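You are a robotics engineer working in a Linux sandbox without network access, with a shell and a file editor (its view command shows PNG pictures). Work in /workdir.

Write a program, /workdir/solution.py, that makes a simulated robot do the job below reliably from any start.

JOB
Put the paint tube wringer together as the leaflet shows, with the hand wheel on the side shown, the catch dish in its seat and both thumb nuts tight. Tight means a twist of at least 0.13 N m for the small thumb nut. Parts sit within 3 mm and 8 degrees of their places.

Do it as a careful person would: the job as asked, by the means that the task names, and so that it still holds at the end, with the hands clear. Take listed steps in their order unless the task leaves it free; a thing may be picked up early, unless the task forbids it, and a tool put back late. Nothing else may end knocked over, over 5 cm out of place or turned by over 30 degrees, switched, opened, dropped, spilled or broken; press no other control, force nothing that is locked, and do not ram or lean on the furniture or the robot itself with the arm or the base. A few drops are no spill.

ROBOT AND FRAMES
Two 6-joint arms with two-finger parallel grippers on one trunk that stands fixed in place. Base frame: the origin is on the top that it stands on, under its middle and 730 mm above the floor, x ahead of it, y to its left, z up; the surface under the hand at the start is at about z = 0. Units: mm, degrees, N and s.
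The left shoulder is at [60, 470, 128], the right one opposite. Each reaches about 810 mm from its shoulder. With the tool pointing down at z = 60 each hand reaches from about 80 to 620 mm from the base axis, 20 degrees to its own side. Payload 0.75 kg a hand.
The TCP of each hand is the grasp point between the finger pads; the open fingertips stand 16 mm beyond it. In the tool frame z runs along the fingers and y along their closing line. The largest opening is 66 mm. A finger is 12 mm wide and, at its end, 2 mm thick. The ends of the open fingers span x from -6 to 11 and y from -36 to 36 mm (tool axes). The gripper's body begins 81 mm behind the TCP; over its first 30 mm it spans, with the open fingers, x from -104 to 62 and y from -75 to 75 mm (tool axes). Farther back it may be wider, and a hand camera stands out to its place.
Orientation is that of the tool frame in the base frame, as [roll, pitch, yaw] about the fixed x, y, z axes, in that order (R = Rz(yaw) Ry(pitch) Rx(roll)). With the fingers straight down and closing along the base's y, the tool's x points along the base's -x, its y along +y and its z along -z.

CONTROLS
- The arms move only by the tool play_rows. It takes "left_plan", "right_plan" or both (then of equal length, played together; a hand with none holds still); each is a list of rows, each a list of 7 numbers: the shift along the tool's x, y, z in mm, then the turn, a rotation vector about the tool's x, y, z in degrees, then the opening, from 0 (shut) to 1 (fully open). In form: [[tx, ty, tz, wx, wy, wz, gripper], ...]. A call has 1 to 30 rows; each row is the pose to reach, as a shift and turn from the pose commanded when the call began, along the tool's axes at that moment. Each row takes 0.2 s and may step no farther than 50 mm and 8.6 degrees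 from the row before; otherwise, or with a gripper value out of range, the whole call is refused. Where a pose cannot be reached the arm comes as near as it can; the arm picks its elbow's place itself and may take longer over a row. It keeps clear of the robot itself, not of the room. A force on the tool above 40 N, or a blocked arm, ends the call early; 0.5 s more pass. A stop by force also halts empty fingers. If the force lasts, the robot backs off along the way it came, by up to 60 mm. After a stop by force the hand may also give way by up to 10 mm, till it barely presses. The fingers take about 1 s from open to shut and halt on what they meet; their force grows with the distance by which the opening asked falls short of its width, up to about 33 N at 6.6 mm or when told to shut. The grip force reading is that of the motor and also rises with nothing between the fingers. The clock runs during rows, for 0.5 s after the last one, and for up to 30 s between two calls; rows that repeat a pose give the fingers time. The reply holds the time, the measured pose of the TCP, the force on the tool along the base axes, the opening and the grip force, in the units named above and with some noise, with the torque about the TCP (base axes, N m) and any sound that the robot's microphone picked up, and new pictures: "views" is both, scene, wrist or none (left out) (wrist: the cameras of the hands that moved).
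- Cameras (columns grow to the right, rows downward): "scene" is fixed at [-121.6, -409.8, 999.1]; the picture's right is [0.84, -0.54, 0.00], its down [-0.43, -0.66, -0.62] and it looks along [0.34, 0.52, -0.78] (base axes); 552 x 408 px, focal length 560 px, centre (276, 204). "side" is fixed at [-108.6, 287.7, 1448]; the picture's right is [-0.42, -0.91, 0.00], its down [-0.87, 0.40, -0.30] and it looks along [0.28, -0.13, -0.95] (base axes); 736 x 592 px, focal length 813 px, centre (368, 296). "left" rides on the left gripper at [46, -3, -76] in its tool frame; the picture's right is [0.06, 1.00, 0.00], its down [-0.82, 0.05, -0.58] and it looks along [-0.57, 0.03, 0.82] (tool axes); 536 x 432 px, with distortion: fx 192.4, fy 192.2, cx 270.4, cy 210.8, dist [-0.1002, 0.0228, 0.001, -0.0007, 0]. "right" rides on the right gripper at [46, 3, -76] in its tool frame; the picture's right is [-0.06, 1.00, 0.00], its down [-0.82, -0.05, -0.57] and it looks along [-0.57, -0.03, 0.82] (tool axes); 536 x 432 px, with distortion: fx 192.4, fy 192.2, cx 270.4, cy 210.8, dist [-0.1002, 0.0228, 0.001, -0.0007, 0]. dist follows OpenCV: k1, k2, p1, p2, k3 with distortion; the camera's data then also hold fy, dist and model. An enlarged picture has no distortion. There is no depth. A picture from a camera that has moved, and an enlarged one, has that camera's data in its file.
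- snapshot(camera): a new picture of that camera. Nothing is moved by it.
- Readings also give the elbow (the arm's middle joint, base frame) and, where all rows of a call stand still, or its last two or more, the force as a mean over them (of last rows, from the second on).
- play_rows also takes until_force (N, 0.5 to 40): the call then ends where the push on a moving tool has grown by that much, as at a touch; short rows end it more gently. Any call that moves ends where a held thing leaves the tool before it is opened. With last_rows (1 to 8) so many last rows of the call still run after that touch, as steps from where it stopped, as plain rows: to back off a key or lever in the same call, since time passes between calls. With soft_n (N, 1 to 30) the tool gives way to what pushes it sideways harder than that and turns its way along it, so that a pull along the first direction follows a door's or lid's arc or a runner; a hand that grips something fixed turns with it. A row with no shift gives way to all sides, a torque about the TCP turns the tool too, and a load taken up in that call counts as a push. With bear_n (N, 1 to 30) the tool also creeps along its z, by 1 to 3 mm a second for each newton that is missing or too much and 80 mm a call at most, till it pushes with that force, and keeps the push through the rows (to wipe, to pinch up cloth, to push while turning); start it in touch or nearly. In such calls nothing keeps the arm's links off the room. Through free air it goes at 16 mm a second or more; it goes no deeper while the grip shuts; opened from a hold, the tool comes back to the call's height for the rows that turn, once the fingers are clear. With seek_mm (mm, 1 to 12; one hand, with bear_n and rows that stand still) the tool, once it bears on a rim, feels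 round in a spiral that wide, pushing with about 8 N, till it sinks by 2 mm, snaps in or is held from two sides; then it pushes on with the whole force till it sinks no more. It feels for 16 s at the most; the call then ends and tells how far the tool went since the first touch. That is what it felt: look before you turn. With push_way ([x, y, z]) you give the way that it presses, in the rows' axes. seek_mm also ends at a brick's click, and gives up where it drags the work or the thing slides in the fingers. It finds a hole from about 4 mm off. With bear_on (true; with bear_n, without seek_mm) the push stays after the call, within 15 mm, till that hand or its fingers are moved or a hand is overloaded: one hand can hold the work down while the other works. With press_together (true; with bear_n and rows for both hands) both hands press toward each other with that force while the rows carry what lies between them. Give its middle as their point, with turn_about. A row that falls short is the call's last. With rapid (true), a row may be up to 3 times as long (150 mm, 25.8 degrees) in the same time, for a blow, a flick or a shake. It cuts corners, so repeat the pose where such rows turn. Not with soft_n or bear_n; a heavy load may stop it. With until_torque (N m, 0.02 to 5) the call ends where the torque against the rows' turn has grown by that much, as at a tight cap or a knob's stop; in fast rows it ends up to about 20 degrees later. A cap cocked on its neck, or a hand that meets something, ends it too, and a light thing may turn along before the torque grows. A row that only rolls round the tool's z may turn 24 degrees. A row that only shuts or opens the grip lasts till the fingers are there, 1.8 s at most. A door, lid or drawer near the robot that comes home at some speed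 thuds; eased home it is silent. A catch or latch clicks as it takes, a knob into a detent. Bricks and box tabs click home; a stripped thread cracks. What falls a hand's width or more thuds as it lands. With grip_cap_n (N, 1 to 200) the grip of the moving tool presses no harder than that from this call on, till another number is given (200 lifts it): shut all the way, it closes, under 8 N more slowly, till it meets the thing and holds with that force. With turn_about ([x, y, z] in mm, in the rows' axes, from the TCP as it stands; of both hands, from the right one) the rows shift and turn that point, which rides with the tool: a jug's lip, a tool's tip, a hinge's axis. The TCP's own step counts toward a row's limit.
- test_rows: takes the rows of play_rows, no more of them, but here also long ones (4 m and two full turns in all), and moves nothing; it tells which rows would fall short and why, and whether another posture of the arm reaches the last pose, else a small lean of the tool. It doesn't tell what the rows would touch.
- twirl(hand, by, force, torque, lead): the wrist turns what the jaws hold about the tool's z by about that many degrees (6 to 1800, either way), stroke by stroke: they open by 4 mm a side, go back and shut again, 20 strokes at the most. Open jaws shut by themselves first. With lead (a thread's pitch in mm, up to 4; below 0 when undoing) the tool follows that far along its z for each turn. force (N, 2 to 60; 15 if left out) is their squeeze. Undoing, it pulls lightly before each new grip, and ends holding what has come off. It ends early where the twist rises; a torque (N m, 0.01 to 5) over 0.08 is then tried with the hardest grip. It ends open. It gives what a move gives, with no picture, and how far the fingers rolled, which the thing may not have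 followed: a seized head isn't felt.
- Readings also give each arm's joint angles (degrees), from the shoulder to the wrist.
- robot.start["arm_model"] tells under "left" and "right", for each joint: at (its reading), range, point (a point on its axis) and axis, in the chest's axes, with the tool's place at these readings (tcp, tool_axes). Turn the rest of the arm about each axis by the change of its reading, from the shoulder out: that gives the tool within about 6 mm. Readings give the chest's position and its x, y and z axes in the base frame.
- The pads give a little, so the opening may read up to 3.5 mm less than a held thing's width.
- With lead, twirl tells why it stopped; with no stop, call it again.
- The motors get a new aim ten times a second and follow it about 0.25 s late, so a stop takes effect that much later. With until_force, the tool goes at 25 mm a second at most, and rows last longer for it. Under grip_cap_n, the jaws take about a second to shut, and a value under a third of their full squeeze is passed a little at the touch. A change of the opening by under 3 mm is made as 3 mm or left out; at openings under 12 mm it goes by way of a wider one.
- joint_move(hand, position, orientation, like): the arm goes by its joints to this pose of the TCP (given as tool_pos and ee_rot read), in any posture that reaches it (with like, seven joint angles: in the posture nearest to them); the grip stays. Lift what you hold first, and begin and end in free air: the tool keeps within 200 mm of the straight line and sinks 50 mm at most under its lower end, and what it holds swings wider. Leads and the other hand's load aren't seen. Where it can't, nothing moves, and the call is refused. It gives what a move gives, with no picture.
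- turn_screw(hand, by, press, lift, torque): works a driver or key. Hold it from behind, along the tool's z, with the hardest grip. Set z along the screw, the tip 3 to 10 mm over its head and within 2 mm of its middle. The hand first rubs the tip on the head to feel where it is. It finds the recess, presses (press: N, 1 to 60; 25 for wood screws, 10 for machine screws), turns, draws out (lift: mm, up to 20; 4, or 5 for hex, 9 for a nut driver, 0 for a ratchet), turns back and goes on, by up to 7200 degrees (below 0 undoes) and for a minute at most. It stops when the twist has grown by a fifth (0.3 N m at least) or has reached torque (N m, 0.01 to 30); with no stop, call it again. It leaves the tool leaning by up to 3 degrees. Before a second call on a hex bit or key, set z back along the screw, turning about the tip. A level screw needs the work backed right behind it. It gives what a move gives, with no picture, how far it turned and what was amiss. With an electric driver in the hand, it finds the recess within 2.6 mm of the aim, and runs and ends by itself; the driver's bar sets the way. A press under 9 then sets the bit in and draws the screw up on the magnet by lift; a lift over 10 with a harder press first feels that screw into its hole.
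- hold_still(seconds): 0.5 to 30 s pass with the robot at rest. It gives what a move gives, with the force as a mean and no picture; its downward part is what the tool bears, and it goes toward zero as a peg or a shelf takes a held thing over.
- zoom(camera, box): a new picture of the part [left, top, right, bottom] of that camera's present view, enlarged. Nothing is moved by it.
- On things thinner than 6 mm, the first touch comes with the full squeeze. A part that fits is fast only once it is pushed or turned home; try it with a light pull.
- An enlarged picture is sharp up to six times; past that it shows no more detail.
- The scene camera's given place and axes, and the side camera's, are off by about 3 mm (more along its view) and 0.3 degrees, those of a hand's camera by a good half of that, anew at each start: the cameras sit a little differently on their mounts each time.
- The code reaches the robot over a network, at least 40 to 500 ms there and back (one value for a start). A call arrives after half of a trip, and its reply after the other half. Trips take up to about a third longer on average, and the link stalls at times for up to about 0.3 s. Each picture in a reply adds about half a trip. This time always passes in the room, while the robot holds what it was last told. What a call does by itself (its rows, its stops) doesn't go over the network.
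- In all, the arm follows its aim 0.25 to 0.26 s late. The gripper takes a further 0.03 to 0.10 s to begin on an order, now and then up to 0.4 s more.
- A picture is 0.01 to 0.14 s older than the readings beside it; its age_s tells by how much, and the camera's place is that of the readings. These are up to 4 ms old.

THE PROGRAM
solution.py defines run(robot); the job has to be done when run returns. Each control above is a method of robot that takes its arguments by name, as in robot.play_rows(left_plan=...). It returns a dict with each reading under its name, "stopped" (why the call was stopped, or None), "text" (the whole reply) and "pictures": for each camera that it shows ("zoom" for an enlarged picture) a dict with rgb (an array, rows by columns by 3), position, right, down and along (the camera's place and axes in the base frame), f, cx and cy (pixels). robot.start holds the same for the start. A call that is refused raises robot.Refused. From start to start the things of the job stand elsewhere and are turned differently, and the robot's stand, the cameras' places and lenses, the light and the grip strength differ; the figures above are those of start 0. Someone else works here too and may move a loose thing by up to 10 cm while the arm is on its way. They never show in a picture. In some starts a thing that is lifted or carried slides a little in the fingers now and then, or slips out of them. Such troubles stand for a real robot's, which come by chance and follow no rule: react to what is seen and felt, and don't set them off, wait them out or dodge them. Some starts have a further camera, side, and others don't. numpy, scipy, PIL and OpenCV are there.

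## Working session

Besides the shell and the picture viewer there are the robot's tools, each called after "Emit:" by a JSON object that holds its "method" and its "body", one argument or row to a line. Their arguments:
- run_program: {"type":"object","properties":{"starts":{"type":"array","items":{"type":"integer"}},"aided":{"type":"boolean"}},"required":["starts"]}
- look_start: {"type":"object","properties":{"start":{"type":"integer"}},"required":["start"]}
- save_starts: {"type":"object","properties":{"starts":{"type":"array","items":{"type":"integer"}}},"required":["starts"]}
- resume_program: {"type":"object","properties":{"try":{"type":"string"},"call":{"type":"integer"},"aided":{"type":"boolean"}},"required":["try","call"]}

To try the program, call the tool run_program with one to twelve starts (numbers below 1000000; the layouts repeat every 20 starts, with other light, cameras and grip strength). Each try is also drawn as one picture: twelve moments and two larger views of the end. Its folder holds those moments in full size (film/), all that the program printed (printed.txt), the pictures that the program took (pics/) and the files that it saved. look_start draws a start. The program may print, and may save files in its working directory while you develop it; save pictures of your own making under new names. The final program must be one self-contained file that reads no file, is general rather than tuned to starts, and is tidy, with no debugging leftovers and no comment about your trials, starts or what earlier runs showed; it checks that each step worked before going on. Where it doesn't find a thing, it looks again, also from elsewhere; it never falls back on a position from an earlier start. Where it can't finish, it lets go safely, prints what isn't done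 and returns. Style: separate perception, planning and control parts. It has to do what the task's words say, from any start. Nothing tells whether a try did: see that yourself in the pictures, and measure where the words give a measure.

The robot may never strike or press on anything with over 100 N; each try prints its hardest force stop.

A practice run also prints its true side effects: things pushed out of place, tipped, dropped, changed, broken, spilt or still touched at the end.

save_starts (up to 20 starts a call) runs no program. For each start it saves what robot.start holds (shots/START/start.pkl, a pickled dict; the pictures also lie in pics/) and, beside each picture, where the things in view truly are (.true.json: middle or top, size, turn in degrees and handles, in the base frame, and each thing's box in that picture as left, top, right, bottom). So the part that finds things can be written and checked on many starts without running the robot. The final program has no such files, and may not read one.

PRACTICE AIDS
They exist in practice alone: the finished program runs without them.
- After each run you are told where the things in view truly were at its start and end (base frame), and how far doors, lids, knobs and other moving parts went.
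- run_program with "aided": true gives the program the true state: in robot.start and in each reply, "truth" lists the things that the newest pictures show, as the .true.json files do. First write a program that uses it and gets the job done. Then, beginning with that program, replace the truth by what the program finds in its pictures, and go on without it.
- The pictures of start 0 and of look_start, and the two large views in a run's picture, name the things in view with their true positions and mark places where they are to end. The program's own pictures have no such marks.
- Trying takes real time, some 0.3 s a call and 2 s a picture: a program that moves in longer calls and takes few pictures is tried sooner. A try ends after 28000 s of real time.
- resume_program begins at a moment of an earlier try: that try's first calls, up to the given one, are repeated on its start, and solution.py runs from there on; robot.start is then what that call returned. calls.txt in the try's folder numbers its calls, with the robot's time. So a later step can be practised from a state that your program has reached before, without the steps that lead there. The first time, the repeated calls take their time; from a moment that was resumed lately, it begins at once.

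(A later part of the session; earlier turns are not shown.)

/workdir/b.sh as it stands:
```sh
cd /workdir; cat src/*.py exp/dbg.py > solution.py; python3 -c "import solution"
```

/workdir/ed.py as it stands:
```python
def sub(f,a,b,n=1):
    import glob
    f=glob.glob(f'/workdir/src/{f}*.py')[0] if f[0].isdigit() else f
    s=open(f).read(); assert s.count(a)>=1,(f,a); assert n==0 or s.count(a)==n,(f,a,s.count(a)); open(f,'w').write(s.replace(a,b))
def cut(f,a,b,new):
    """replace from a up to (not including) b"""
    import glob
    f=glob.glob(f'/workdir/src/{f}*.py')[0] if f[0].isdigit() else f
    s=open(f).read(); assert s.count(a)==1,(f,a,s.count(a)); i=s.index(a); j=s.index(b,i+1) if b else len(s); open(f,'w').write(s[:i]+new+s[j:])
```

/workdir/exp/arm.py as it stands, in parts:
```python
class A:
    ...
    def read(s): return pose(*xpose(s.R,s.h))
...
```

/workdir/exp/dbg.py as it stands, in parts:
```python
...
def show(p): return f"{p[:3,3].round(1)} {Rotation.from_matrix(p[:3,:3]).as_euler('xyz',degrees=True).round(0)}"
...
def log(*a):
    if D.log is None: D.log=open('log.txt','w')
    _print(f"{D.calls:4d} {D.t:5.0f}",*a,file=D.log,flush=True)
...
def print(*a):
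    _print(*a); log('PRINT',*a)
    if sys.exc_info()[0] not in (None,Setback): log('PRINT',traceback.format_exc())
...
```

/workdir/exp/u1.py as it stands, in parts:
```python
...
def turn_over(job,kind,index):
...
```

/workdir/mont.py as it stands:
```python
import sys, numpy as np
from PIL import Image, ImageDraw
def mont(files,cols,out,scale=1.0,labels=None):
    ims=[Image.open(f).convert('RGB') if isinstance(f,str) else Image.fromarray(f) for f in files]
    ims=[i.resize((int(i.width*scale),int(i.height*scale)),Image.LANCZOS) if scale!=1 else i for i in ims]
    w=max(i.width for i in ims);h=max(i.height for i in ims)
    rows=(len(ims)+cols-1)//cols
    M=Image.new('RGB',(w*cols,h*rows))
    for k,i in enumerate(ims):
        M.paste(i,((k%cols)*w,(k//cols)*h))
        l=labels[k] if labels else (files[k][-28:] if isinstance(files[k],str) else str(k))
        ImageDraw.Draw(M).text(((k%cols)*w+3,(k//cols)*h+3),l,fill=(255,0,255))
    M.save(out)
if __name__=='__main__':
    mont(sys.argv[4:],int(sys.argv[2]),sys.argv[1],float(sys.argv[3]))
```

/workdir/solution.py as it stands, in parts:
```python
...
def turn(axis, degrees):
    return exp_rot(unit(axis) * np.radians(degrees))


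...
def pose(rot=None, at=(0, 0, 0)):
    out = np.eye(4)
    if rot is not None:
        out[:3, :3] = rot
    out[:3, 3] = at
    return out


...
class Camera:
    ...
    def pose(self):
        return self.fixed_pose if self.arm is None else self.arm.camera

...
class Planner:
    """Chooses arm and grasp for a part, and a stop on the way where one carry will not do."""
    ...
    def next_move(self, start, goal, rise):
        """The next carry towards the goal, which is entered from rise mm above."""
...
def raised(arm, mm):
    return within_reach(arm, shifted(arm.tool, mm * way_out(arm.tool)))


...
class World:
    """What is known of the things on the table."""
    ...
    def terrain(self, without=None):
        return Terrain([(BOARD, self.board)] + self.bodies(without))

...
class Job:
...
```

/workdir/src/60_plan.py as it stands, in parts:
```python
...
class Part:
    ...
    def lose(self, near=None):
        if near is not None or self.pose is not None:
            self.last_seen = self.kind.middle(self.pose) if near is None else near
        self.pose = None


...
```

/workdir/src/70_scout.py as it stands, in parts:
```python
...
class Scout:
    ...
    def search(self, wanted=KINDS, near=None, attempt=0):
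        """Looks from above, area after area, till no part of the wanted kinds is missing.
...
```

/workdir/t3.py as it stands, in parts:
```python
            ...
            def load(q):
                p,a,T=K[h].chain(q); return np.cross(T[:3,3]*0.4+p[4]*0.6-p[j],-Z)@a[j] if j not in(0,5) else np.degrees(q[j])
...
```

```bash
cd /workdir && cat src/*.py exp/dbg.py exp/u1.py > solution.py && python3 - <<'E'
import pickle,solution as S,numpy as np
s=pickle.load(open('shots/1/start.pkl','rb'))
class R: start=s
j=S.Job(R); w=j.scout.world=S.World(S.pose(None,(360,-45,12)))
w.parts[2].pose=S.pose(S.turn(S.Z,30),(286,261,12)); w.parts[5].pose=S.pose(None,(265,-209,12))
def take(part,step):
    j.p=part; return S.Planner(j.scout.arms,w.terrain(part),part.kind).next_move(part.pose,None,0)
def sd(where): j.p.pose=where
j.take=take; j.set_down=sd
S.turn_over(j,S.NUT,(1,2)); S.turn_over(j,S.BLOCK,(1,3))
print(open('log.txt').read())
for a in j.scout.arms: print(S.show(a.tool),S.show(S.raised(a,40)))
E
awk 'length>120 {print FILENAME": "FNR": "length}' src/*.py
```

```text
   0     0 MESS thumb nut 1 78.83657736633083 [ 260.  -210.    24.8] [90.  0. 45.]
   0     0 MESS thumb nut 2 131.84152738504307 [230.   0.  26.] [180.   0. -60.]
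   0     0 MESS bearing block 1 73.5109446627542 [240. 230.  22.] [90. 90.  0.]
   0     0 MESS bearing block 3 112.55430816187288 [240.  230.   31.4] [180.   0.  45.]

[334.7 112.6 231.5] [179.  -1. 180.] [334.7 111.9 271.5] [179.  -1. 180.]
[ 317.3 -154.6  265.2] [-179.   -1. -180.] [ 317.3 -154.   305.2] [-179.   -1. -180.]
```

Emit:
{"method": "run_program", "body": {
  "starts": [105,108,112,104],
  "aided": true
}}

```text
start 105: the program ran to its end; ended at 1254 s after 774 calls; force stops 0; side effects: none; picture: runs/030_start105/film.png
truly, at the start (base frame, mm): hand wheel roller middle [320.0, 257.0, 25.0], turned -94.0 degrees; plain roller middle [384.0, 310.0, 30.0], turned -90.0 degrees; bearing block middle [252.0, 217.0, 22.0], turned 123.0 degrees; bearing block middle [477.0, 380.0, 22.0], turned -145.0 degrees; bridge bar middle [385.0, -90.0, 26.0], turned -90.0 degrees; catch dish middle [281.0, -49.0, 21.0], turned -105.0 degrees; small thumb nut middle [280.0, -286.0, 19.0], turned -40.0 degrees; small thumb nut middle [296.0, -158.0, 19.0], turned 38.0 degrees; wringer frame middle [334.0, 105.0, 56.0], turned -90.0 degrees; tube wringer board middle [340.0, 105.0, 15.0], turned -90.0 degrees; tube wringer leaflet middle [617.0, 113.0, 133.0], turned -90.0 degrees
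truly, at the end (base frame, mm): hand wheel roller middle [359.0, 97.0, 36.0], turned -90.0 degrees; plain roller middle [360.0, 106.0, 56.0], turned -90.0 degrees; bearing block middle [359.0, 60.0, 69.0], turned 90.0 degrees; bearing block middle [359.0, 150.0, 69.0], turned 90.0 degrees; bridge bar middle [359.0, 105.0, 84.0], turned -91.0 degrees; catch dish middle [302.0, 106.0, 28.0], turned -35.0 degrees; small thumb nut middle [376.0, 150.0, 95.0], turned 5.0 degrees; small thumb nut middle [344.0, 61.0, 95.0], turned 3.0 degrees; wringer frame middle [334.0, 106.0, 56.0], turned -90.0 degrees; tube wringer board middle [340.0, 105.0, 15.0], turned -90.0 degrees
The wringer is together and both nuts are tight.

start 108: the program ran to its end; ended at 1636 s after 802 calls; force stops 0; side effects: none; picture: runs/030_start108/film.png
truly, at the start (base frame, mm): hand wheel roller middle [557.0, 255.0, 13.0], turned -90.0 degrees; plain roller middle [385.0, 160.0, 30.0], turned -90.0 degrees; bearing block middle [308.0, 122.0, 22.0], turned -60.0 degrees; bearing block middle [315.0, 408.0, 10.0], turned 5.0 degrees; bridge bar middle [385.0, -240.0, 26.0], turned -90.0 degrees; catch dish middle [288.0, -144.0, 21.0], turned 72.0 degrees; small thumb nut middle [227.0, -63.0, 19.0], turned 77.0 degrees; small thumb nut middle [419.0, -368.0, 19.0], turned -111.0 degrees; wringer frame middle [334.0, -45.0, 56.0], turned -90.0 degrees; tube wringer board middle [340.0, -45.0, 15.0], turned -90.0 degrees; tube wringer leaflet middle [602.0, -65.0, 133.0], turned -92.0 degrees
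truly, at the end (base frame, mm): hand wheel roller middle [357.0, -60.0, 36.0], turned -90.0 degrees; plain roller middle [356.0, -50.0, 56.0], turned -90.0 degrees; bearing block middle [356.0, -96.0, 69.0], turned -91.0 degrees; bearing block middle [357.0, -5.0, 69.0], turned -90.0 degrees; bridge bar middle [357.0, -51.0, 84.0], turned -90.0 degrees; catch dish middle [301.0, -50.0, 28.0], turned 22.0 degrees; small thumb nut middle [373.0, -5.0, 95.0], turned 35.0 degrees; small thumb nut middle [341.0, -95.0, 95.0], turned -124.0 degrees; wringer frame middle [331.0, -50.0, 56.0], turned -90.0 degrees
thumb nut: the left arm has no free way
thumb nut: the right arm stopped in row 7 (right hand): the held thing left the tool; the commanded pose is now the measured one
The wringer is together and both nuts are tight.

start 112: the program ran to its end; ended at 1200 s after 728 calls; force stops 0; side effects: none; picture: runs/030_start112/film.png
truly, at the start (base frame, mm): hand wheel roller middle [231.0, 139.0, 25.0], turned 86.0 degrees; plain roller middle [384.0, 260.0, 30.0], turned -90.0 degrees; bearing block middle [218.0, 260.0, 22.0], turned 137.0 degrees; bearing block middle [324.0, 273.0, 22.0], turned -54.0 degrees; bridge bar middle [385.0, -140.0, 26.0], turned -90.0 degrees; catch dish middle [261.0, -41.0, 21.0], turned -179.0 degrees; small thumb nut middle [191.0, -31.0, 10.0], turned -56.0 degrees; small thumb nut middle [308.0, -346.0, 19.0], turned 46.0 degrees; wringer frame middle [334.0, 55.0, 56.0], turned -90.0 degrees; tube wringer board middle [340.0, 55.0, 15.0], turned -90.0 degrees; tube wringer leaflet middle [607.0, 88.0, 133.0], turned -90.0 degrees
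truly, at the end (base frame, mm): hand wheel roller middle [358.0, 48.0, 36.0], turned -91.0 degrees; plain roller middle [358.0, 55.0, 56.0], turned -91.0 degrees; bearing block middle [358.0, 10.0, 69.0], turned 89.0 degrees; bearing block middle [359.0, 101.0, 69.0], turned -91.0 degrees; bridge bar middle [358.0, 55.0, 84.0], turned -91.0 degrees; catch dish middle [301.0, 58.0, 28.0], turned -110.0 degrees; small thumb nut middle [375.0, 100.0, 95.0], turned -102.0 degrees; small thumb nut middle [341.0, 11.0, 95.0], turned 60.0 degrees; wringer frame middle [332.0, 56.0, 56.0], turned -91.0 degrees; tube wringer board middle [340.0, 55.0, 15.0], turned -90.0 degrees
bearing block: the left arm has no free way
thumb nut: the thumb nut is not where it was
catch dish: no grasp brings the catch dish to its place
catch dish: no grasp brings the catch dish to its place
catch dish: no grasp brings the catch dish to its place
The wringer is together and both nuts are tight.

start 104: the program ran to its end; ended at 1288 s after 778 calls; force stops 0; side effects: none; picture: runs/030_start104/film.png
truly, at the start (base frame, mm): hand wheel roller middle [391.0, 362.0, 24.0], turned -99.0 degrees; plain roller middle [384.0, 160.0, 30.0], turned -90.0 degrees; bearing block middle [289.0, 406.0, 11.0], turned 77.0 degrees; bearing block middle [466.0, 259.0, 22.0], turned -168.0 degrees; bridge bar middle [385.0, -240.0, 26.0], turned -90.0 degrees; catch dish middle [203.0, -339.0, 21.0], turned 58.0 degrees; small thumb nut middle [307.0, -434.0, 19.0], turned 60.0 degrees; small thumb nut middle [247.0, -178.0, 19.0], turned -131.0 degrees; wringer frame middle [334.0, -45.0, 56.0], turned -90.0 degrees; tube wringer board middle [340.0, -45.0,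 15.0], turned -90.0 degrees; tube wringer leaflet middle [604.0, -64.0, 133.0], turned -92.0 degrees
truly, at the end (base frame, mm): hand wheel roller middle [357.0, -44.0, 36.0], turned -84.0 degrees; plain roller middle [357.0, -36.0, 56.0], turned -84.0 degrees; bearing block middle [353.0, 9.0, 69.0], turned 96.0 degrees; bearing block middle [361.0, -81.0, 69.0], turned 96.0 degrees; bridge bar middle [357.0, -35.0, 84.0], turned -84.0 degrees; catch dish middle [300.0, -41.0, 28.0], turned 24.0 degrees; small thumb nut middle [345.0, -82.0, 95.0], turned 88.0 degrees; small thumb nut middle [368.0, 10.0, 95.0], turned -23.0 degrees
The wringer is together and both nuts are tight.
```

```bash
cd /workdir; python3 summ.py 030 | grep '#'; for s in 108 112; do grep -E "==|MESS|PRINT" runs/030_start$s/log.txt | grep -B2 -A2 "no free way" | cut -c1-200; echo; done; grep -n "catch dish\|dish[0-9]" runs/030_start112/log.txt | cut -c1-200
```

```text
# 030_start104 778  1288 real 1058 
# 030_start105 774  1254 real 1105 frame [334.0, 106.0] 0 err wh0.9 pl0.1 be1.4 be1.4 br1.3 ca0.9 th1.0 th0.1
# 030_start108 802  1636 real 1375 frame [331.0, -50.0] 0 err wh1.0 pl0.9 be1.4 be0.5 br1.0 ca1.1 th0.1 th0.1
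# 030_start112 728  1200 real 1053 frame [332.0, 56.0] -1 err wh1.5 pl0.6 be1.2 be0.7 br0.6 ca1.5 th0.4 th0.2
 269   671 == bearing block right final=True cost 10 open 37 [270.7  60.7  38.2] [-180.    8. -135.] -> [356.6   2.1  86.4] [-180.    7. -180.] (0s/0.1)
 300   734 == bridge bar right final=True cost 4 open 64 [ 379.8 -236.1   35.2] [-176.    0.  -90.] -> [355.8 -40.4  94. ] [180.   0. -90.] (0s/0.1)
 336   822 PRINT thumb nut: the left arm has no free way
 343   836 == thumb nut right final=True cost 1 open 42 [ 413.4 -366.5   31.3] [-179.    2. -160.] -> [340.3 -87.5 114.5] [-180.    0. -130.] (0s/0.4)
 353   860 PRINT thumb nut: the right arm stopped in row 7 (right hand): the held thing left the tool; the commanded pose is now the measured one

  70   171 == hand wheel roller left final=True cost 7 open 36 [225.2 134.   33.9] [180.  -5.  86.] -> [355.  58.  45.] [-180.    0.  -90.] (0s/0.5)
 106   240 == plain roller left final=True cost 3 open 36 [381.5 261.8  38.1] [180.  -1.  90.] -> [355.   56.   65.2] [180.   0.  90.] (0s/0.8)
 145   306 PRINT bearing block: the left arm has no free way
 151   318 == bearing block left final=True cost 9 open 37 [212.2 262.6  38. ] [180.  -0.  47.] -> [352.2  13.5  86.2] [180.   0.  -0.] (0s/0.1)
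 187   379 == bearing block left final=True cost 4 open 37 [322.3 278.7  38. ] [ 180.    0. -144.] -> [357.7 103.4  86.2] [180.   0. 180.] (0s/0.1)

25:  42   101   leads 18 [336. 279.  12.] 29 wheel250@226,144 block50@320,278 plain48@384,265 block34@215,266 plain24@223,131 dish15@300,71 block-19@342,19 block-21@241,201 19.3s
30:  52   136    rec 26 catch dish  [300.  71.  28.] [24.] -> [293.   60.4  31.4] [179.  -2.  -0.] 0.79 w0.69 m4 0.1s
31:  52   136    rec 26 catch dish L [300.  71.  28.] [24.] -> [296.7  59.3  27.3] [159.   5.  88.] 0.88 w0.83 m36 0.9s
390: 670  1094 PRINT catch dish: no grasp brings the catch dish to its place
394: 676  1107 PRINT catch dish: no grasp brings the catch dish to its place
398: 682  1118 PRINT catch dish: no grasp brings the catch dish to its place
403: 699  1142   leads 143 [ 334. -161.   12.] 1 dish157@256,-37 0.4s
404: 701  1148    rec 147 catch dish  [256. -37.  22.] [12.] -> [255.5 -36.9  22.6] [-0. -0.  0.] 0.91 w0.85 m124 0.1s
406: 701  1148 == catch dish left final=True cost 8 open 64 [255.8 -37.8  35.8] [180.   8. 110.] -> [298.6  61.8  43.2] [180.   8. 179.] (0s/0.4)
426: 727  1195     built catch dish [-0.6  0.8  0.4] [ 0.  -0.6  0. ]
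427: 727  1195 DONE catch dish frame [352.5  59.3  12. ] [ 0.  0. -1.] (68s/44.1)
429: 728  1200 TRUTH [('hand wheel roller', [358.0, 48.0, 36.0], -91.0, 11), ('plain roller', [358.0, 55.0, 56.0], -91.0, 12), ('bearing block', [358.0, 10.0, 69.0], 89.0, 1), ('bearing block', [359.0
```

```bash
cd /workdir && python3 - <<'E'
import glob,re,collections,numpy as np
R=collections.defaultdict(list)
for f in sorted(glob.glob('runs/02[4-9]*/log.txt')+glob.glob('runs/03*/log.txt')):
    best={}
    for l in open(f):
        m=re.search(r'rec (\d+) ([a-z ]+?) +(L?) *\[.*-> (.*) ([\d.]+) w([\d.]+) m(-?\d+) ',l)
        if m:
            n=int(m[1]); e=(int(m[7]),m[2],m[3],float(m[5]),float(m[6]),f[5:-8],n,m[4])
            if n not in best or e[0]>best[n][0]+6: best[n]=e
    for e in best.values(): R[e[1]].append(e)
for k,v in R.items():
    v.sort(); print(k,len(v),[e[0] for e in v])
    for e in v:
        if 5<e[0]<(70 if k not in('thumb nut','bearing block') else 28): print('    ',e[0],e[2:])
E
```

```text
hand wheel roller 33 [107, 173, 192, 195, 202, 208, 218, 224, 249, 253, 259, 260, 261, 263, 266, 267, 267, 267, 268, 268, 269, 270, 271, 274, 276, 276, 278, 279, 280, 280, 281, 282, 286]
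bearing block 89 [-75, -43, -30, -18, -12, -6, -2, 7, 7, 10, 24, 29, 35, 35, 37, 49, 49, 50, 50, 51, 55, 57, 59, 60, 61, 62, 63, 64, 64, 66, 66, 66, 67, 67, 67, 69, 70, 71, 72, 72, 73, 76, 77, 77, 77, 78, 79, 79, 79, 79, 79, 80, 81, 81, 82, 82, 82, 83, 84, 84, 84, 84, 84, 84, 85, 85, 85, 85, 86, 86, 87, 87, 88, 88, 88, 89, 90, 90, 90, 90, 91, 91, 91, 91, 92, 93, 93, 93, 93]
     7 ('', 0.66, 0.61, '027_start93', 353, '[ 396.5 -569.6    9.5] [  97.    3. -179.]')
     7 ('', 0.66, 0.61, '027_start93', 355, '[ 546.7 -568.3    9.8] [  95.    3. -179.]')
     10 ('', 0.67, 0.63, '027_start93', 424, '[352.6 156.5  97.7] [-67.   1.  -0.]')
     24 ('', 0.73, 0.66, '029_start105', 64, '[440.1 390.1  16.8] [ 5.  1. 45.]')
thumb nut 113 [-88, -84, -64, -64, -58, -57, -54, -51, -51, -49, -48, -47, -29, -19, -18, -16, -10, -2, 2, 2, 12, 12, 16, 17, 17, 18, 20, 20, 20, 20, 21, 23, 24, 27, 30, 31, 32, 34, 36, 37, 37, 37, 38, 40, 41, 42, 42, 42, 42, 43, 43, 44, 44, 44, 45, 45, 45, 46, 46, 46, 46, 46, 46, 47, 47, 47, 47, 47, 47, 48, 48, 48, 48, 49, 49, 49, 49, 49, 50, 50, 51, 51, 51, 51, 51, 51, 51, 51, 52, 52, 52, 52, 52, 52, 52, 53, 53, 53, 53, 53, 53, 53, 54, 54, 54, 55, 55, 55, 56, 56, 56, 68, 69]
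     12 ('', 0.63, 0.57, '027_start93', 284, '[ 269.8 -141.4   24.5] [-7. -5.  1.]')
     12 ('L', 0.8, 0.77, '027_start93', 457, '[ 267.9 -138.9   17.8] [ 16.   2. 109.]')
     16 ('', 0.7, 0.66, '027_start93', 149, '[ 270.6 -137.3   16.8] [-1.  0. -0.]')
     17 ('', 0.69, 0.62, '027_start93', 118, '[ 271.  -136.8   21. ] [-1. -1.  0.]')
     17 ('', 0.7, 0.65, '027_start93', 316, '[ 269.6 -139.3   17. ] [ 0. -0.  0.]')
     18 ('', 0.7, 0.66, '029_start93', 102, '[ 273.5 -261.3   17.6] [ 0. -0.  0.]')
     20 ('', 0.71, 0.68, '027_start90', 53, '[ 202.5 -359.5   15.5] [-1. -0. -0.]')
     20 ('', 0.72, 0.68, '027_start90', 54, '[ 211.  -130.    16.5] [-0. -1. -0.]')
     20 ('', 0.72, 0.69, '028_start90', 34, '[ 203.6 -361.    14.9] [-1. -1. -0.]')
     20 ('', 0.74, 0.69, '029_start90', 93, '[ 210.8 -130.9   16.8] [ 0. -1.  0.]')
     21 ('', 0.71, 0.7, '027_start90', 34, '[ 203.7 -360.3   14.5] [ 0. -2. -0.]')
     23 ('', 0.68, 0.64, '029_start93', 135, '[230.1  -0.6  17.4] [-176.    1.   -0.]')
     24 ('', 0.73, 0.7, '030_start112', 82, '[ 376.8 -328.2   16.8] [-0. -1.  0.]')
     27 ('', 0.75, 0.73, '030_start105', 113, '[110.4   2.4   4.2] [179.   0.  -0.]')
plain roller 35 [25, 40, 45, 52, 60, 61, 63, 64, 64, 64, 64, 65, 66, 66, 66, 67, 67, 68, 68, 69, 70, 70, 70, 70, 70, 70, 71, 71, 71, 72, 74, 77, 78, 80, 80]
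     25 ('', 0.66, 0.58, '025_start83', 41, '[382.5 260.8  30.8] [ 1. -0.  0.]')
     40 ('', 0.7, 0.67, '027_start94', 41, '[377.5 259.7  30. ] [ 1. -0. -0.]')
     45 ('', 0.71, 0.68, '030_start108', 56, '[380.6 162.8  31.2] [1. 0. 0.]')
     52 ('', 0.78, 0.61, '029_start101', 52, '[349.1 126.9  21.5] [ -2.  -0. 178.]')
     60 ('', 0.8, 0.69, '027_start90', 43, '[384.6 156.9  31.5] [-1. -0. -0.]')
     61 ('', 0.81, 0.73, '027_start97', 27, '[384.4 367.4  28.7] [1. 0. 0.]')
     63 ('', 0.82, 0.74, '030_start104', 25, '[382.8 161.6  28.3] [ 0. -0.  0.]')
     64 ('', 0.82, 0.74, '025_start82', 25, '[377.6 314.7  29.3] [0. 0. 0.]')
     64 ('', 0.83, 0.74, '027_start94', 24, '[377.5 259.6  29.5] [1. 0. 0.]')
     64 ('', 0.83, 0.74, '030_start112', 24, '[381.5 264.4  29.1] [ 1. -0. -0.]')
     64 ('', 0.84, 0.72, '025_start83', 24, '[382.8 260.9  30.1] [1. 0. 0.]')
     65 ('', 0.83, 0.74, '028_start105', 28, '[381.3 315.5  30.6] [ 1. -0.  1.]')
     66 ('', 0.82, 0.74, '030_start108', 23, '[380.9 162.4  29.2] [ 0. -0.  0.]')
     66 ('', 0.82, 0.76, '025_start85', 24, '[383.3 306.5  29.9] [ 1. -0.  0.]')
     66 ('', 0.83, 0.74, '025_start86', 24, '[389.8 257.4  30.3] [ 0. -0.  0.]')
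     67 ('', 0.83, 0.76, '025_start115', 24, '[388.  362.7  29.2] [  -0.    0. -180.]')
     67 ('', 0.85, 0.75, '028_start90', 26, '[384.2 157.5  29.8] [ 0.  0. -0.]')
     68 ('', 0.82, 0.79, '028_start93', 25, '[387.3 319.6  28.7] [ 0. -0.  1.]')
     68 ('', 0.83, 0.75, '028_start101', 26, '[385.4 158.7  29.2] [  0.   0. 180.]')
     69 ('', 0.84, 0.78, '029_start93', 25, '[388.  319.4  28.9] [ 0. -0.  1.]')
bridge bar 32 [131, 134, 146, 148, 149, 152, 152, 153, 154, 154, 159, 159, 161, 164, 172, 172, 173, 173, 174, 174, 175, 181, 181, 182, 184, 185, 186, 189, 189, 196, 211, 232]
catch dish 46 [-115, 26, 31, 32, 36, 46, 91, 93, 94, 94, 95, 95, 95, 95, 95, 97, 99, 100, 101, 102, 104, 112, 113, 115, 115, 116, 116, 116, 117, 117, 117, 118, 118, 118, 118, 122, 122, 124, 124, 126, 130, 132, 136, 138, 143, 145]
     26 ('', 0.84, 0.79, '024_start95', 126, '[219.  288.    8.5] [-180.   -1.    1.]')
     31 ('', 0.85, 0.81, '024_start95', 25, '[219.1 288.    8.6] [-180.   -1.    2.]')
     32 ('', 0.83, 0.77, '024_start95', 134, '[219.  287.9   8.6] [180.  -1.  -2.]')
     36 ('L', 0.88, 0.83, '030_start112', 26, '[296.7  59.3  27.3] [159.   5.  88.]')
     46 ('', 0.73, 0.7, '024_start99', 32, '[ 259.4 -169.6   22.1] [ 0. -0. -3.]')
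```

```bash
cd /workdir && cat pic.py | head -20; python3 pic.py 030_start112 26 147
```

```text
from dev import *
pic(sys.argv[1],[int(x) for x in sys.argv[2:]],cols=min(3,len(sys.argv)-2),scale=0.7)
```

View /workdir/v/a.png

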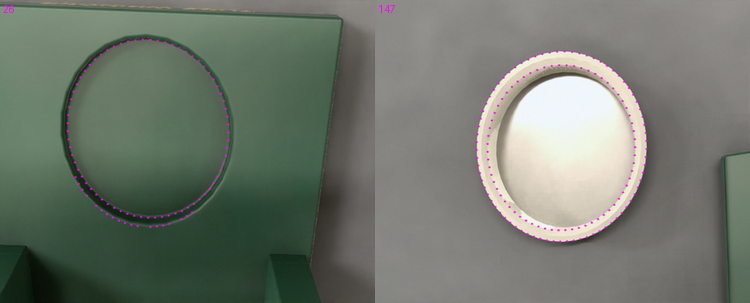

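```bash
cd /workdir && python3 - <<'E'
from ed import sub,cut
sub('45','''        view.memo.update(red=red - np.maximum(green, blue), green=green - np.maximum(red, blue),
                         brass=np.minimum(red, green) - blue, white=blue - np.median(blue))''','''        greenness = green - np.maximum(red, blue)
        view.memo.update(red=red - np.maximum(green, blue), green=greenness, brass=np.minimum(red, green) - blue,
                         white=(blue - np.median(blue)) * (greenness < 0.15))''')
sub('80','''            move = planner.next_move(part.pose, goal, step.entry - step.proud + self.HOVER)
''','''            try:
                move = planner.next_move(part.pose, goal, step.entry - step.proud + self.HOVER)
            except Setback:
                part.lose()
                raise
''')
E
cat t21.py; grep -n "def pic" -A14 dev.py; grep -n "def getview" -A10 dev.py; python3 pic.py 027_start93 284 149 118 457 316 424
```

```text
from dev import *
ims=[];lab=[]
for a in sys.argv[1:]:
    d,n=a.split(':'); v=getview(d,int(n)); fs=[f for f in v.rec['fits'] if f[0]][-1:]
    ims.append(draw(v,[(SHAPES[f[0]],f[2]) for f in fs])); lab.append(a+''.join(f' {f[0]} {f[3]:.2f}' for f in fs))
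mont(ims,min(len(ims),4 if len(ims)>6 else 3),'v/a.png',0.62 if len(ims)>6 else 0.75,lab)
53:def pic(d,ns,cols=3,out='v/a.png',scale=0.8,which=-1):
54-    ims=[]
55-    for n in ns:
56-        v=getview(d,n); fs=[f for f in v.rec['fits'] if f[0]]
57-        fs=[max(fs,key=lambda f:f[3]) if which is None else fs[which]] if fs else []
58-        ims.append(draw(v,[(SHAPES[f[0]],f[2]) for f in fs]))
59-    mont(ims,cols,out,scale,[str(n) for n in ns])
60-TRUTH=pickle.load(open('/workdir/truth.pkl','rb'))
61-def istrue(d,name,p,tol=22):
62-    lay=int(d.split('start')[1])%20; word={'wheel':'hand wheel','plain':'plain','block':'block','bridge':'bridge','nut':'nut','dish':'dish'}[name]
63-    ts=TRUTH[lay]; ts=ts['things'] if isinstance(ts,dict) and 'things' in ts else ts
64-    return any(word in t['name'] and length(np.array(t['centre'])-p)<tol for t in ts)
48:def getview(d,n):
49-    r=runrecs(d)[n]; f=sorted(glob.glob(f'runs/{d}*/pics/*_zoom.png'),key=lambda p:int(os.path.basename(p).split('_')[0]))[n-1]
50-    v=mkview(dict(r,rgb=cv2.imread(f)[...,::-1])); v.screens=[(SHAPES[s],w) for s,w in r['screens'] if s]+v.screens; v.rec=r
51-    if r['tag']=='sight_held': v.screens=[(finger_screens(r['opening']),pose())]
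52-    return v
53-def pic(d,ns,cols=3,out='v/a.png',scale=0.8,which=-1):
54-    ims=[]
55-    for n in ns:
56-        v=getview(d,n); fs=[f for f in v.rec['fits'] if f[0]]
57-        fs=[max(fs,key=lambda f:f[3]) if which is None else fs[which]] if fs else []
58-        ims.append(draw(v,[(SHAPES[f[0]],f[2]) for f in fs]))
```

View /workdir/v/a.png

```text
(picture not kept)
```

```bash
cd /workdir && cat > t32.py <<'E'
# support statistics per kind of sighting
import glob,re,collections,sys,numpy as np
R=collections.defaultdict(list)
for f in sorted(sum([glob.glob(f'runs/{a}*/log.txt') for a in sys.argv[1:]],[])):
    best={}
    for l in open(f):
        m=re.search(r'\. (\d+) (\w+) (\w+) .*\] ([\d.]+) w([\d.]+) n(\d+)',l)
        if m:
            k=(int(m[1]),m[2],m[3]); e=(float(m[4]),float(m[5]),f[5:-8].replace('_start',':')+':'+m[1])
            best[k]=max(best.get(k,e),e)
    for k,e in best.items(): R[k[1:]].append(e)
for k,v in sorted(R.items()):
    v.sort(); print(*k,len(v),'med',v[len(v)//2][0],'low',' '.join(f'{e[0]:.2f}/{e[1]:.2f}'.replace('0.','.') for e in v[:9]))
E
python3 t32.py 025 027 029 030
```

```text
_measure_arm frame 264 med 0.85 low .78/.74 .78/.76 .78/.76 .79/.77 .79/.77 .79/.77 .80/.75 .80/.77 .80/.78
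_measure_fingers None 44 med 0.98 low .84/.71 .91/.82 .92/.84 .94/.88 .95/.89 .95/.90 .96/.90 .96/.90 .96/.90
_seek_frame frame 32 med 0.8 low .19/.12 .26/.12 .26/.12 .26/.15 .26/.17 .27/.19 .27/.23 .27/.23 .37/.33
read_leaflet leaflet 32 med 0.78 low .32/.29 .37/.32 .48/.19 .62/.50 .63/.35 .63/.38 .63/.52 .64/.52 .64/.61
sight_built block 44 med 0.95 low .33/.24 .90/.87 .91/.89 .92/.90 .93/.90 .93/.90 .93/.90 .93/.91 .93/.91
sight_built bridge 21 med 0.96 low .93/.87 .93/.91 .94/.91 .95/.91 .95/.93 .95/.93 .96/.91 .96/.92 .96/.93
sight_built dish 27 med 0.89 low .46/.39 .48/.40 .56/.46 .56/.49 .57/.49 .58/.51 .60/.51 .64/.57 .78/.67
sight_built nut 413 med 0.72 low .12/.03 .12/.04 .16/.12 .18/.14 .20/.17 .24/.17 .28/.24 .35/.25 .36/.27
sight_built plain 24 med 0.77 low .44/.40 .69/.65 .73/.60 .73/.63 .73/.66 .73/.71 .75/.61 .75/.61 .76/.56
sight_built wheel 22 med 0.82 low .67/.62 .73/.65 .74/.64 .75/.72 .77/.67 .78/.75 .79/.70 .80/.69 .81/.78
sight_frame None 815 med 0.86 low .69/.64 .71/.67 .71/.68 .72/.67 .72/.67 .72/.67 .72/.67 .72/.68 .72/.70
sight_held block 128 med 0.94 low .75/.66 .76/.67 .78/.68 .80/.68 .80/.70 .80/.72 .81/.73 .83/.75 .84/.75
sight_held bridge 48 med 0.9 low .87/.84 .87/.84 .87/.84 .87/.85 .87/.85 .87/.86 .88/.85 .88/.86 .88/.86
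sight_held dish 38 med 0.86 low .65/.55 .79/.76 .80/.76 .80/.77 .81/.79 .82/.75 .82/.75 .82/.76 .83/.76
sight_held nut 152 med 0.82 low .73/.68 .74/.71 .75/.71 .75/.72 .75/.73 .75/.73 .76/.71 .76/.71 .76/.72
sight_held plain 45 med 0.72 low .64/.62 .66/.51 .66/.60 .67/.58 .67/.64 .67/.65 .68/.56 .68/.61 .68/.65
sight_held wheel 44 med 0.77 low .67/.65 .70/.67 .70/.68 .71/.69 .72/.63 .72/.69 .73/.69 .73/.70 .73/.71
sight_loose block 86 med 0.93 low .53/.47 .53/.49 .76/.61 .76/.63 .77/.61 .77/.63 .79/.57 .81/.54 .81/.55
sight_loose bridge 21 med 0.95 low .91/.81 .94/.86 .94/.91 .94/.92 .94/.92 .95/.89 .95/.90 .95/.90 .95/.90
sight_loose dish 28 med 0.91 low .02/.00 .88/.80 .88/.81 .88/.84 .89/.81 .90/.83 .90/.83 .90/.83 .90/.83
sight_loose nut 73 med 0.79 low .00/.00 .06/.00 .67/.63 .68/.61 .70/.62 .71/.69 .71/.70 .72/.70 .73/.69
sight_loose plain 23 med 0.77 low .66/.58 .70/.69 .71/.67 .74/.64 .74/.71 .75/.65 .75/.71 .76/.63 .76/.63
sight_loose wheel 22 med 0.79 low .70/.68 .73/.72 .74/.72 .75/.73 .76/.70 .76/.72 .77/.69 .77/.71 .77/.71
sight_seat frame 221 med 0.78 low .00/.00 .00/.00 .00/.00 .00/.00 .00/.00 .00/.00 .00/.00 .00/.00 .00/.00
```

```bash
cd /workdir && for f in runs/0{25,27,29,30}*/log.txt; do grep -A1 -E "sight_built (nut|dish).* 0\.([1-4][0-9]|5[0-8]) w" $f | grep -v '^--' | paste - - | sed -E 's/ +/ /g; s/\[[^]]*\]//g' | cut -c1-110 | sed "s#^#$(dirname $f | cut -c6-)#"; done | awk '{$2="";$3="";print}' | head -60; grep -h LEAFLET runs/0{25,27,29,30}*/log.txt | awk '{print $4, NF}' | sort | uniq -c
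```

```text
025_start82   . 103 sight_built nut 0.12 w0.03 n132 m-76 435 830 leads 104 6 nut46@182,-28 block15@180,-17 nut-
025_start82   . 139 sight_built dish 0.56 w0.49 n148 m-29 679 1225 leads 140 1 dish103@323,-234 0.8s
025_start87   . 124 sight_built dish 0.48 w0.40 n140 m-73 637 1077 PRINT catch dish: the right arm has no free
025_start87   . 136 sight_built dish 0.46 w0.39 n140 m-77 689 1156 leads 137 0 0.9s
025_start87   . 149 sight_built dish 0.56 w0.46 n149 m-28 739 1241 leads 150 9 dish66@203,-419 dish-29@201,-36
025_start87   . 171 sight_built dish 0.58 w0.51 n147 m-20 822 1382 leads 172 10 dish139@204,-414 dish-67@248,-
027_start90   . 123 sight_built nut 0.24 w0.17 n130 m-30 488 1010 PRINT thumb nut: the thumb nut is not in its
027_start90   . 126 sight_built nut 0.28 w0.24 n132 m-18 503 1037 leads 127 2 block15@378,41 nut-1@376,32 3.0s
027_start90   . 158 sight_built nut 0.35 w0.25 n133 m-13 555 1150 leads 159 6 block15@374,45 nut-8@372,36 nut-
027_start90   . 191 sight_built nut 0.36 w0.27 n133 m-10 608 1275 leads 192 4 nut-13@398,-53 nut-20@392,-83 nu
027_start93   . 81 sight_built nut 0.18 w0.14 n133 m-62 260 460 leads 82 10 nut55@271,-136 nut47@350,-241 nut-5
027_start93   . 110 sight_built nut 0.57 w0.50 n129 m20 446 692 PRINT thumb nut: the thumb nut is not in its pla
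029_start93   . 130 sight_built nut 0.12 w0.04 n132 m-74 564 966 leads 131 3 nut33@231,-1 nut-24@376,47 nut-42@
029_start93   . 165 sight_built dish 0.57 w0.49 n150 m-28 801 1289 leads 166 1 dish124@225,144 0.4s
030_start108   . 104 sight_built nut 0.16 w0.12 n133 m-65 368 884 leads 105 8 nut55@406,-321 nut-17@328,-23 nut-
030_start112   . 77 sight_built nut 0.20 w0.17 n133 m-58 261 516 leads 78 4 nut60@378,-329 nut-36@405,-323 nut-5
      8 True 12
     11 True 13
      3 True 30
```

```bash
cd /workdir && sh b.sh
```

```text
(no output)
```

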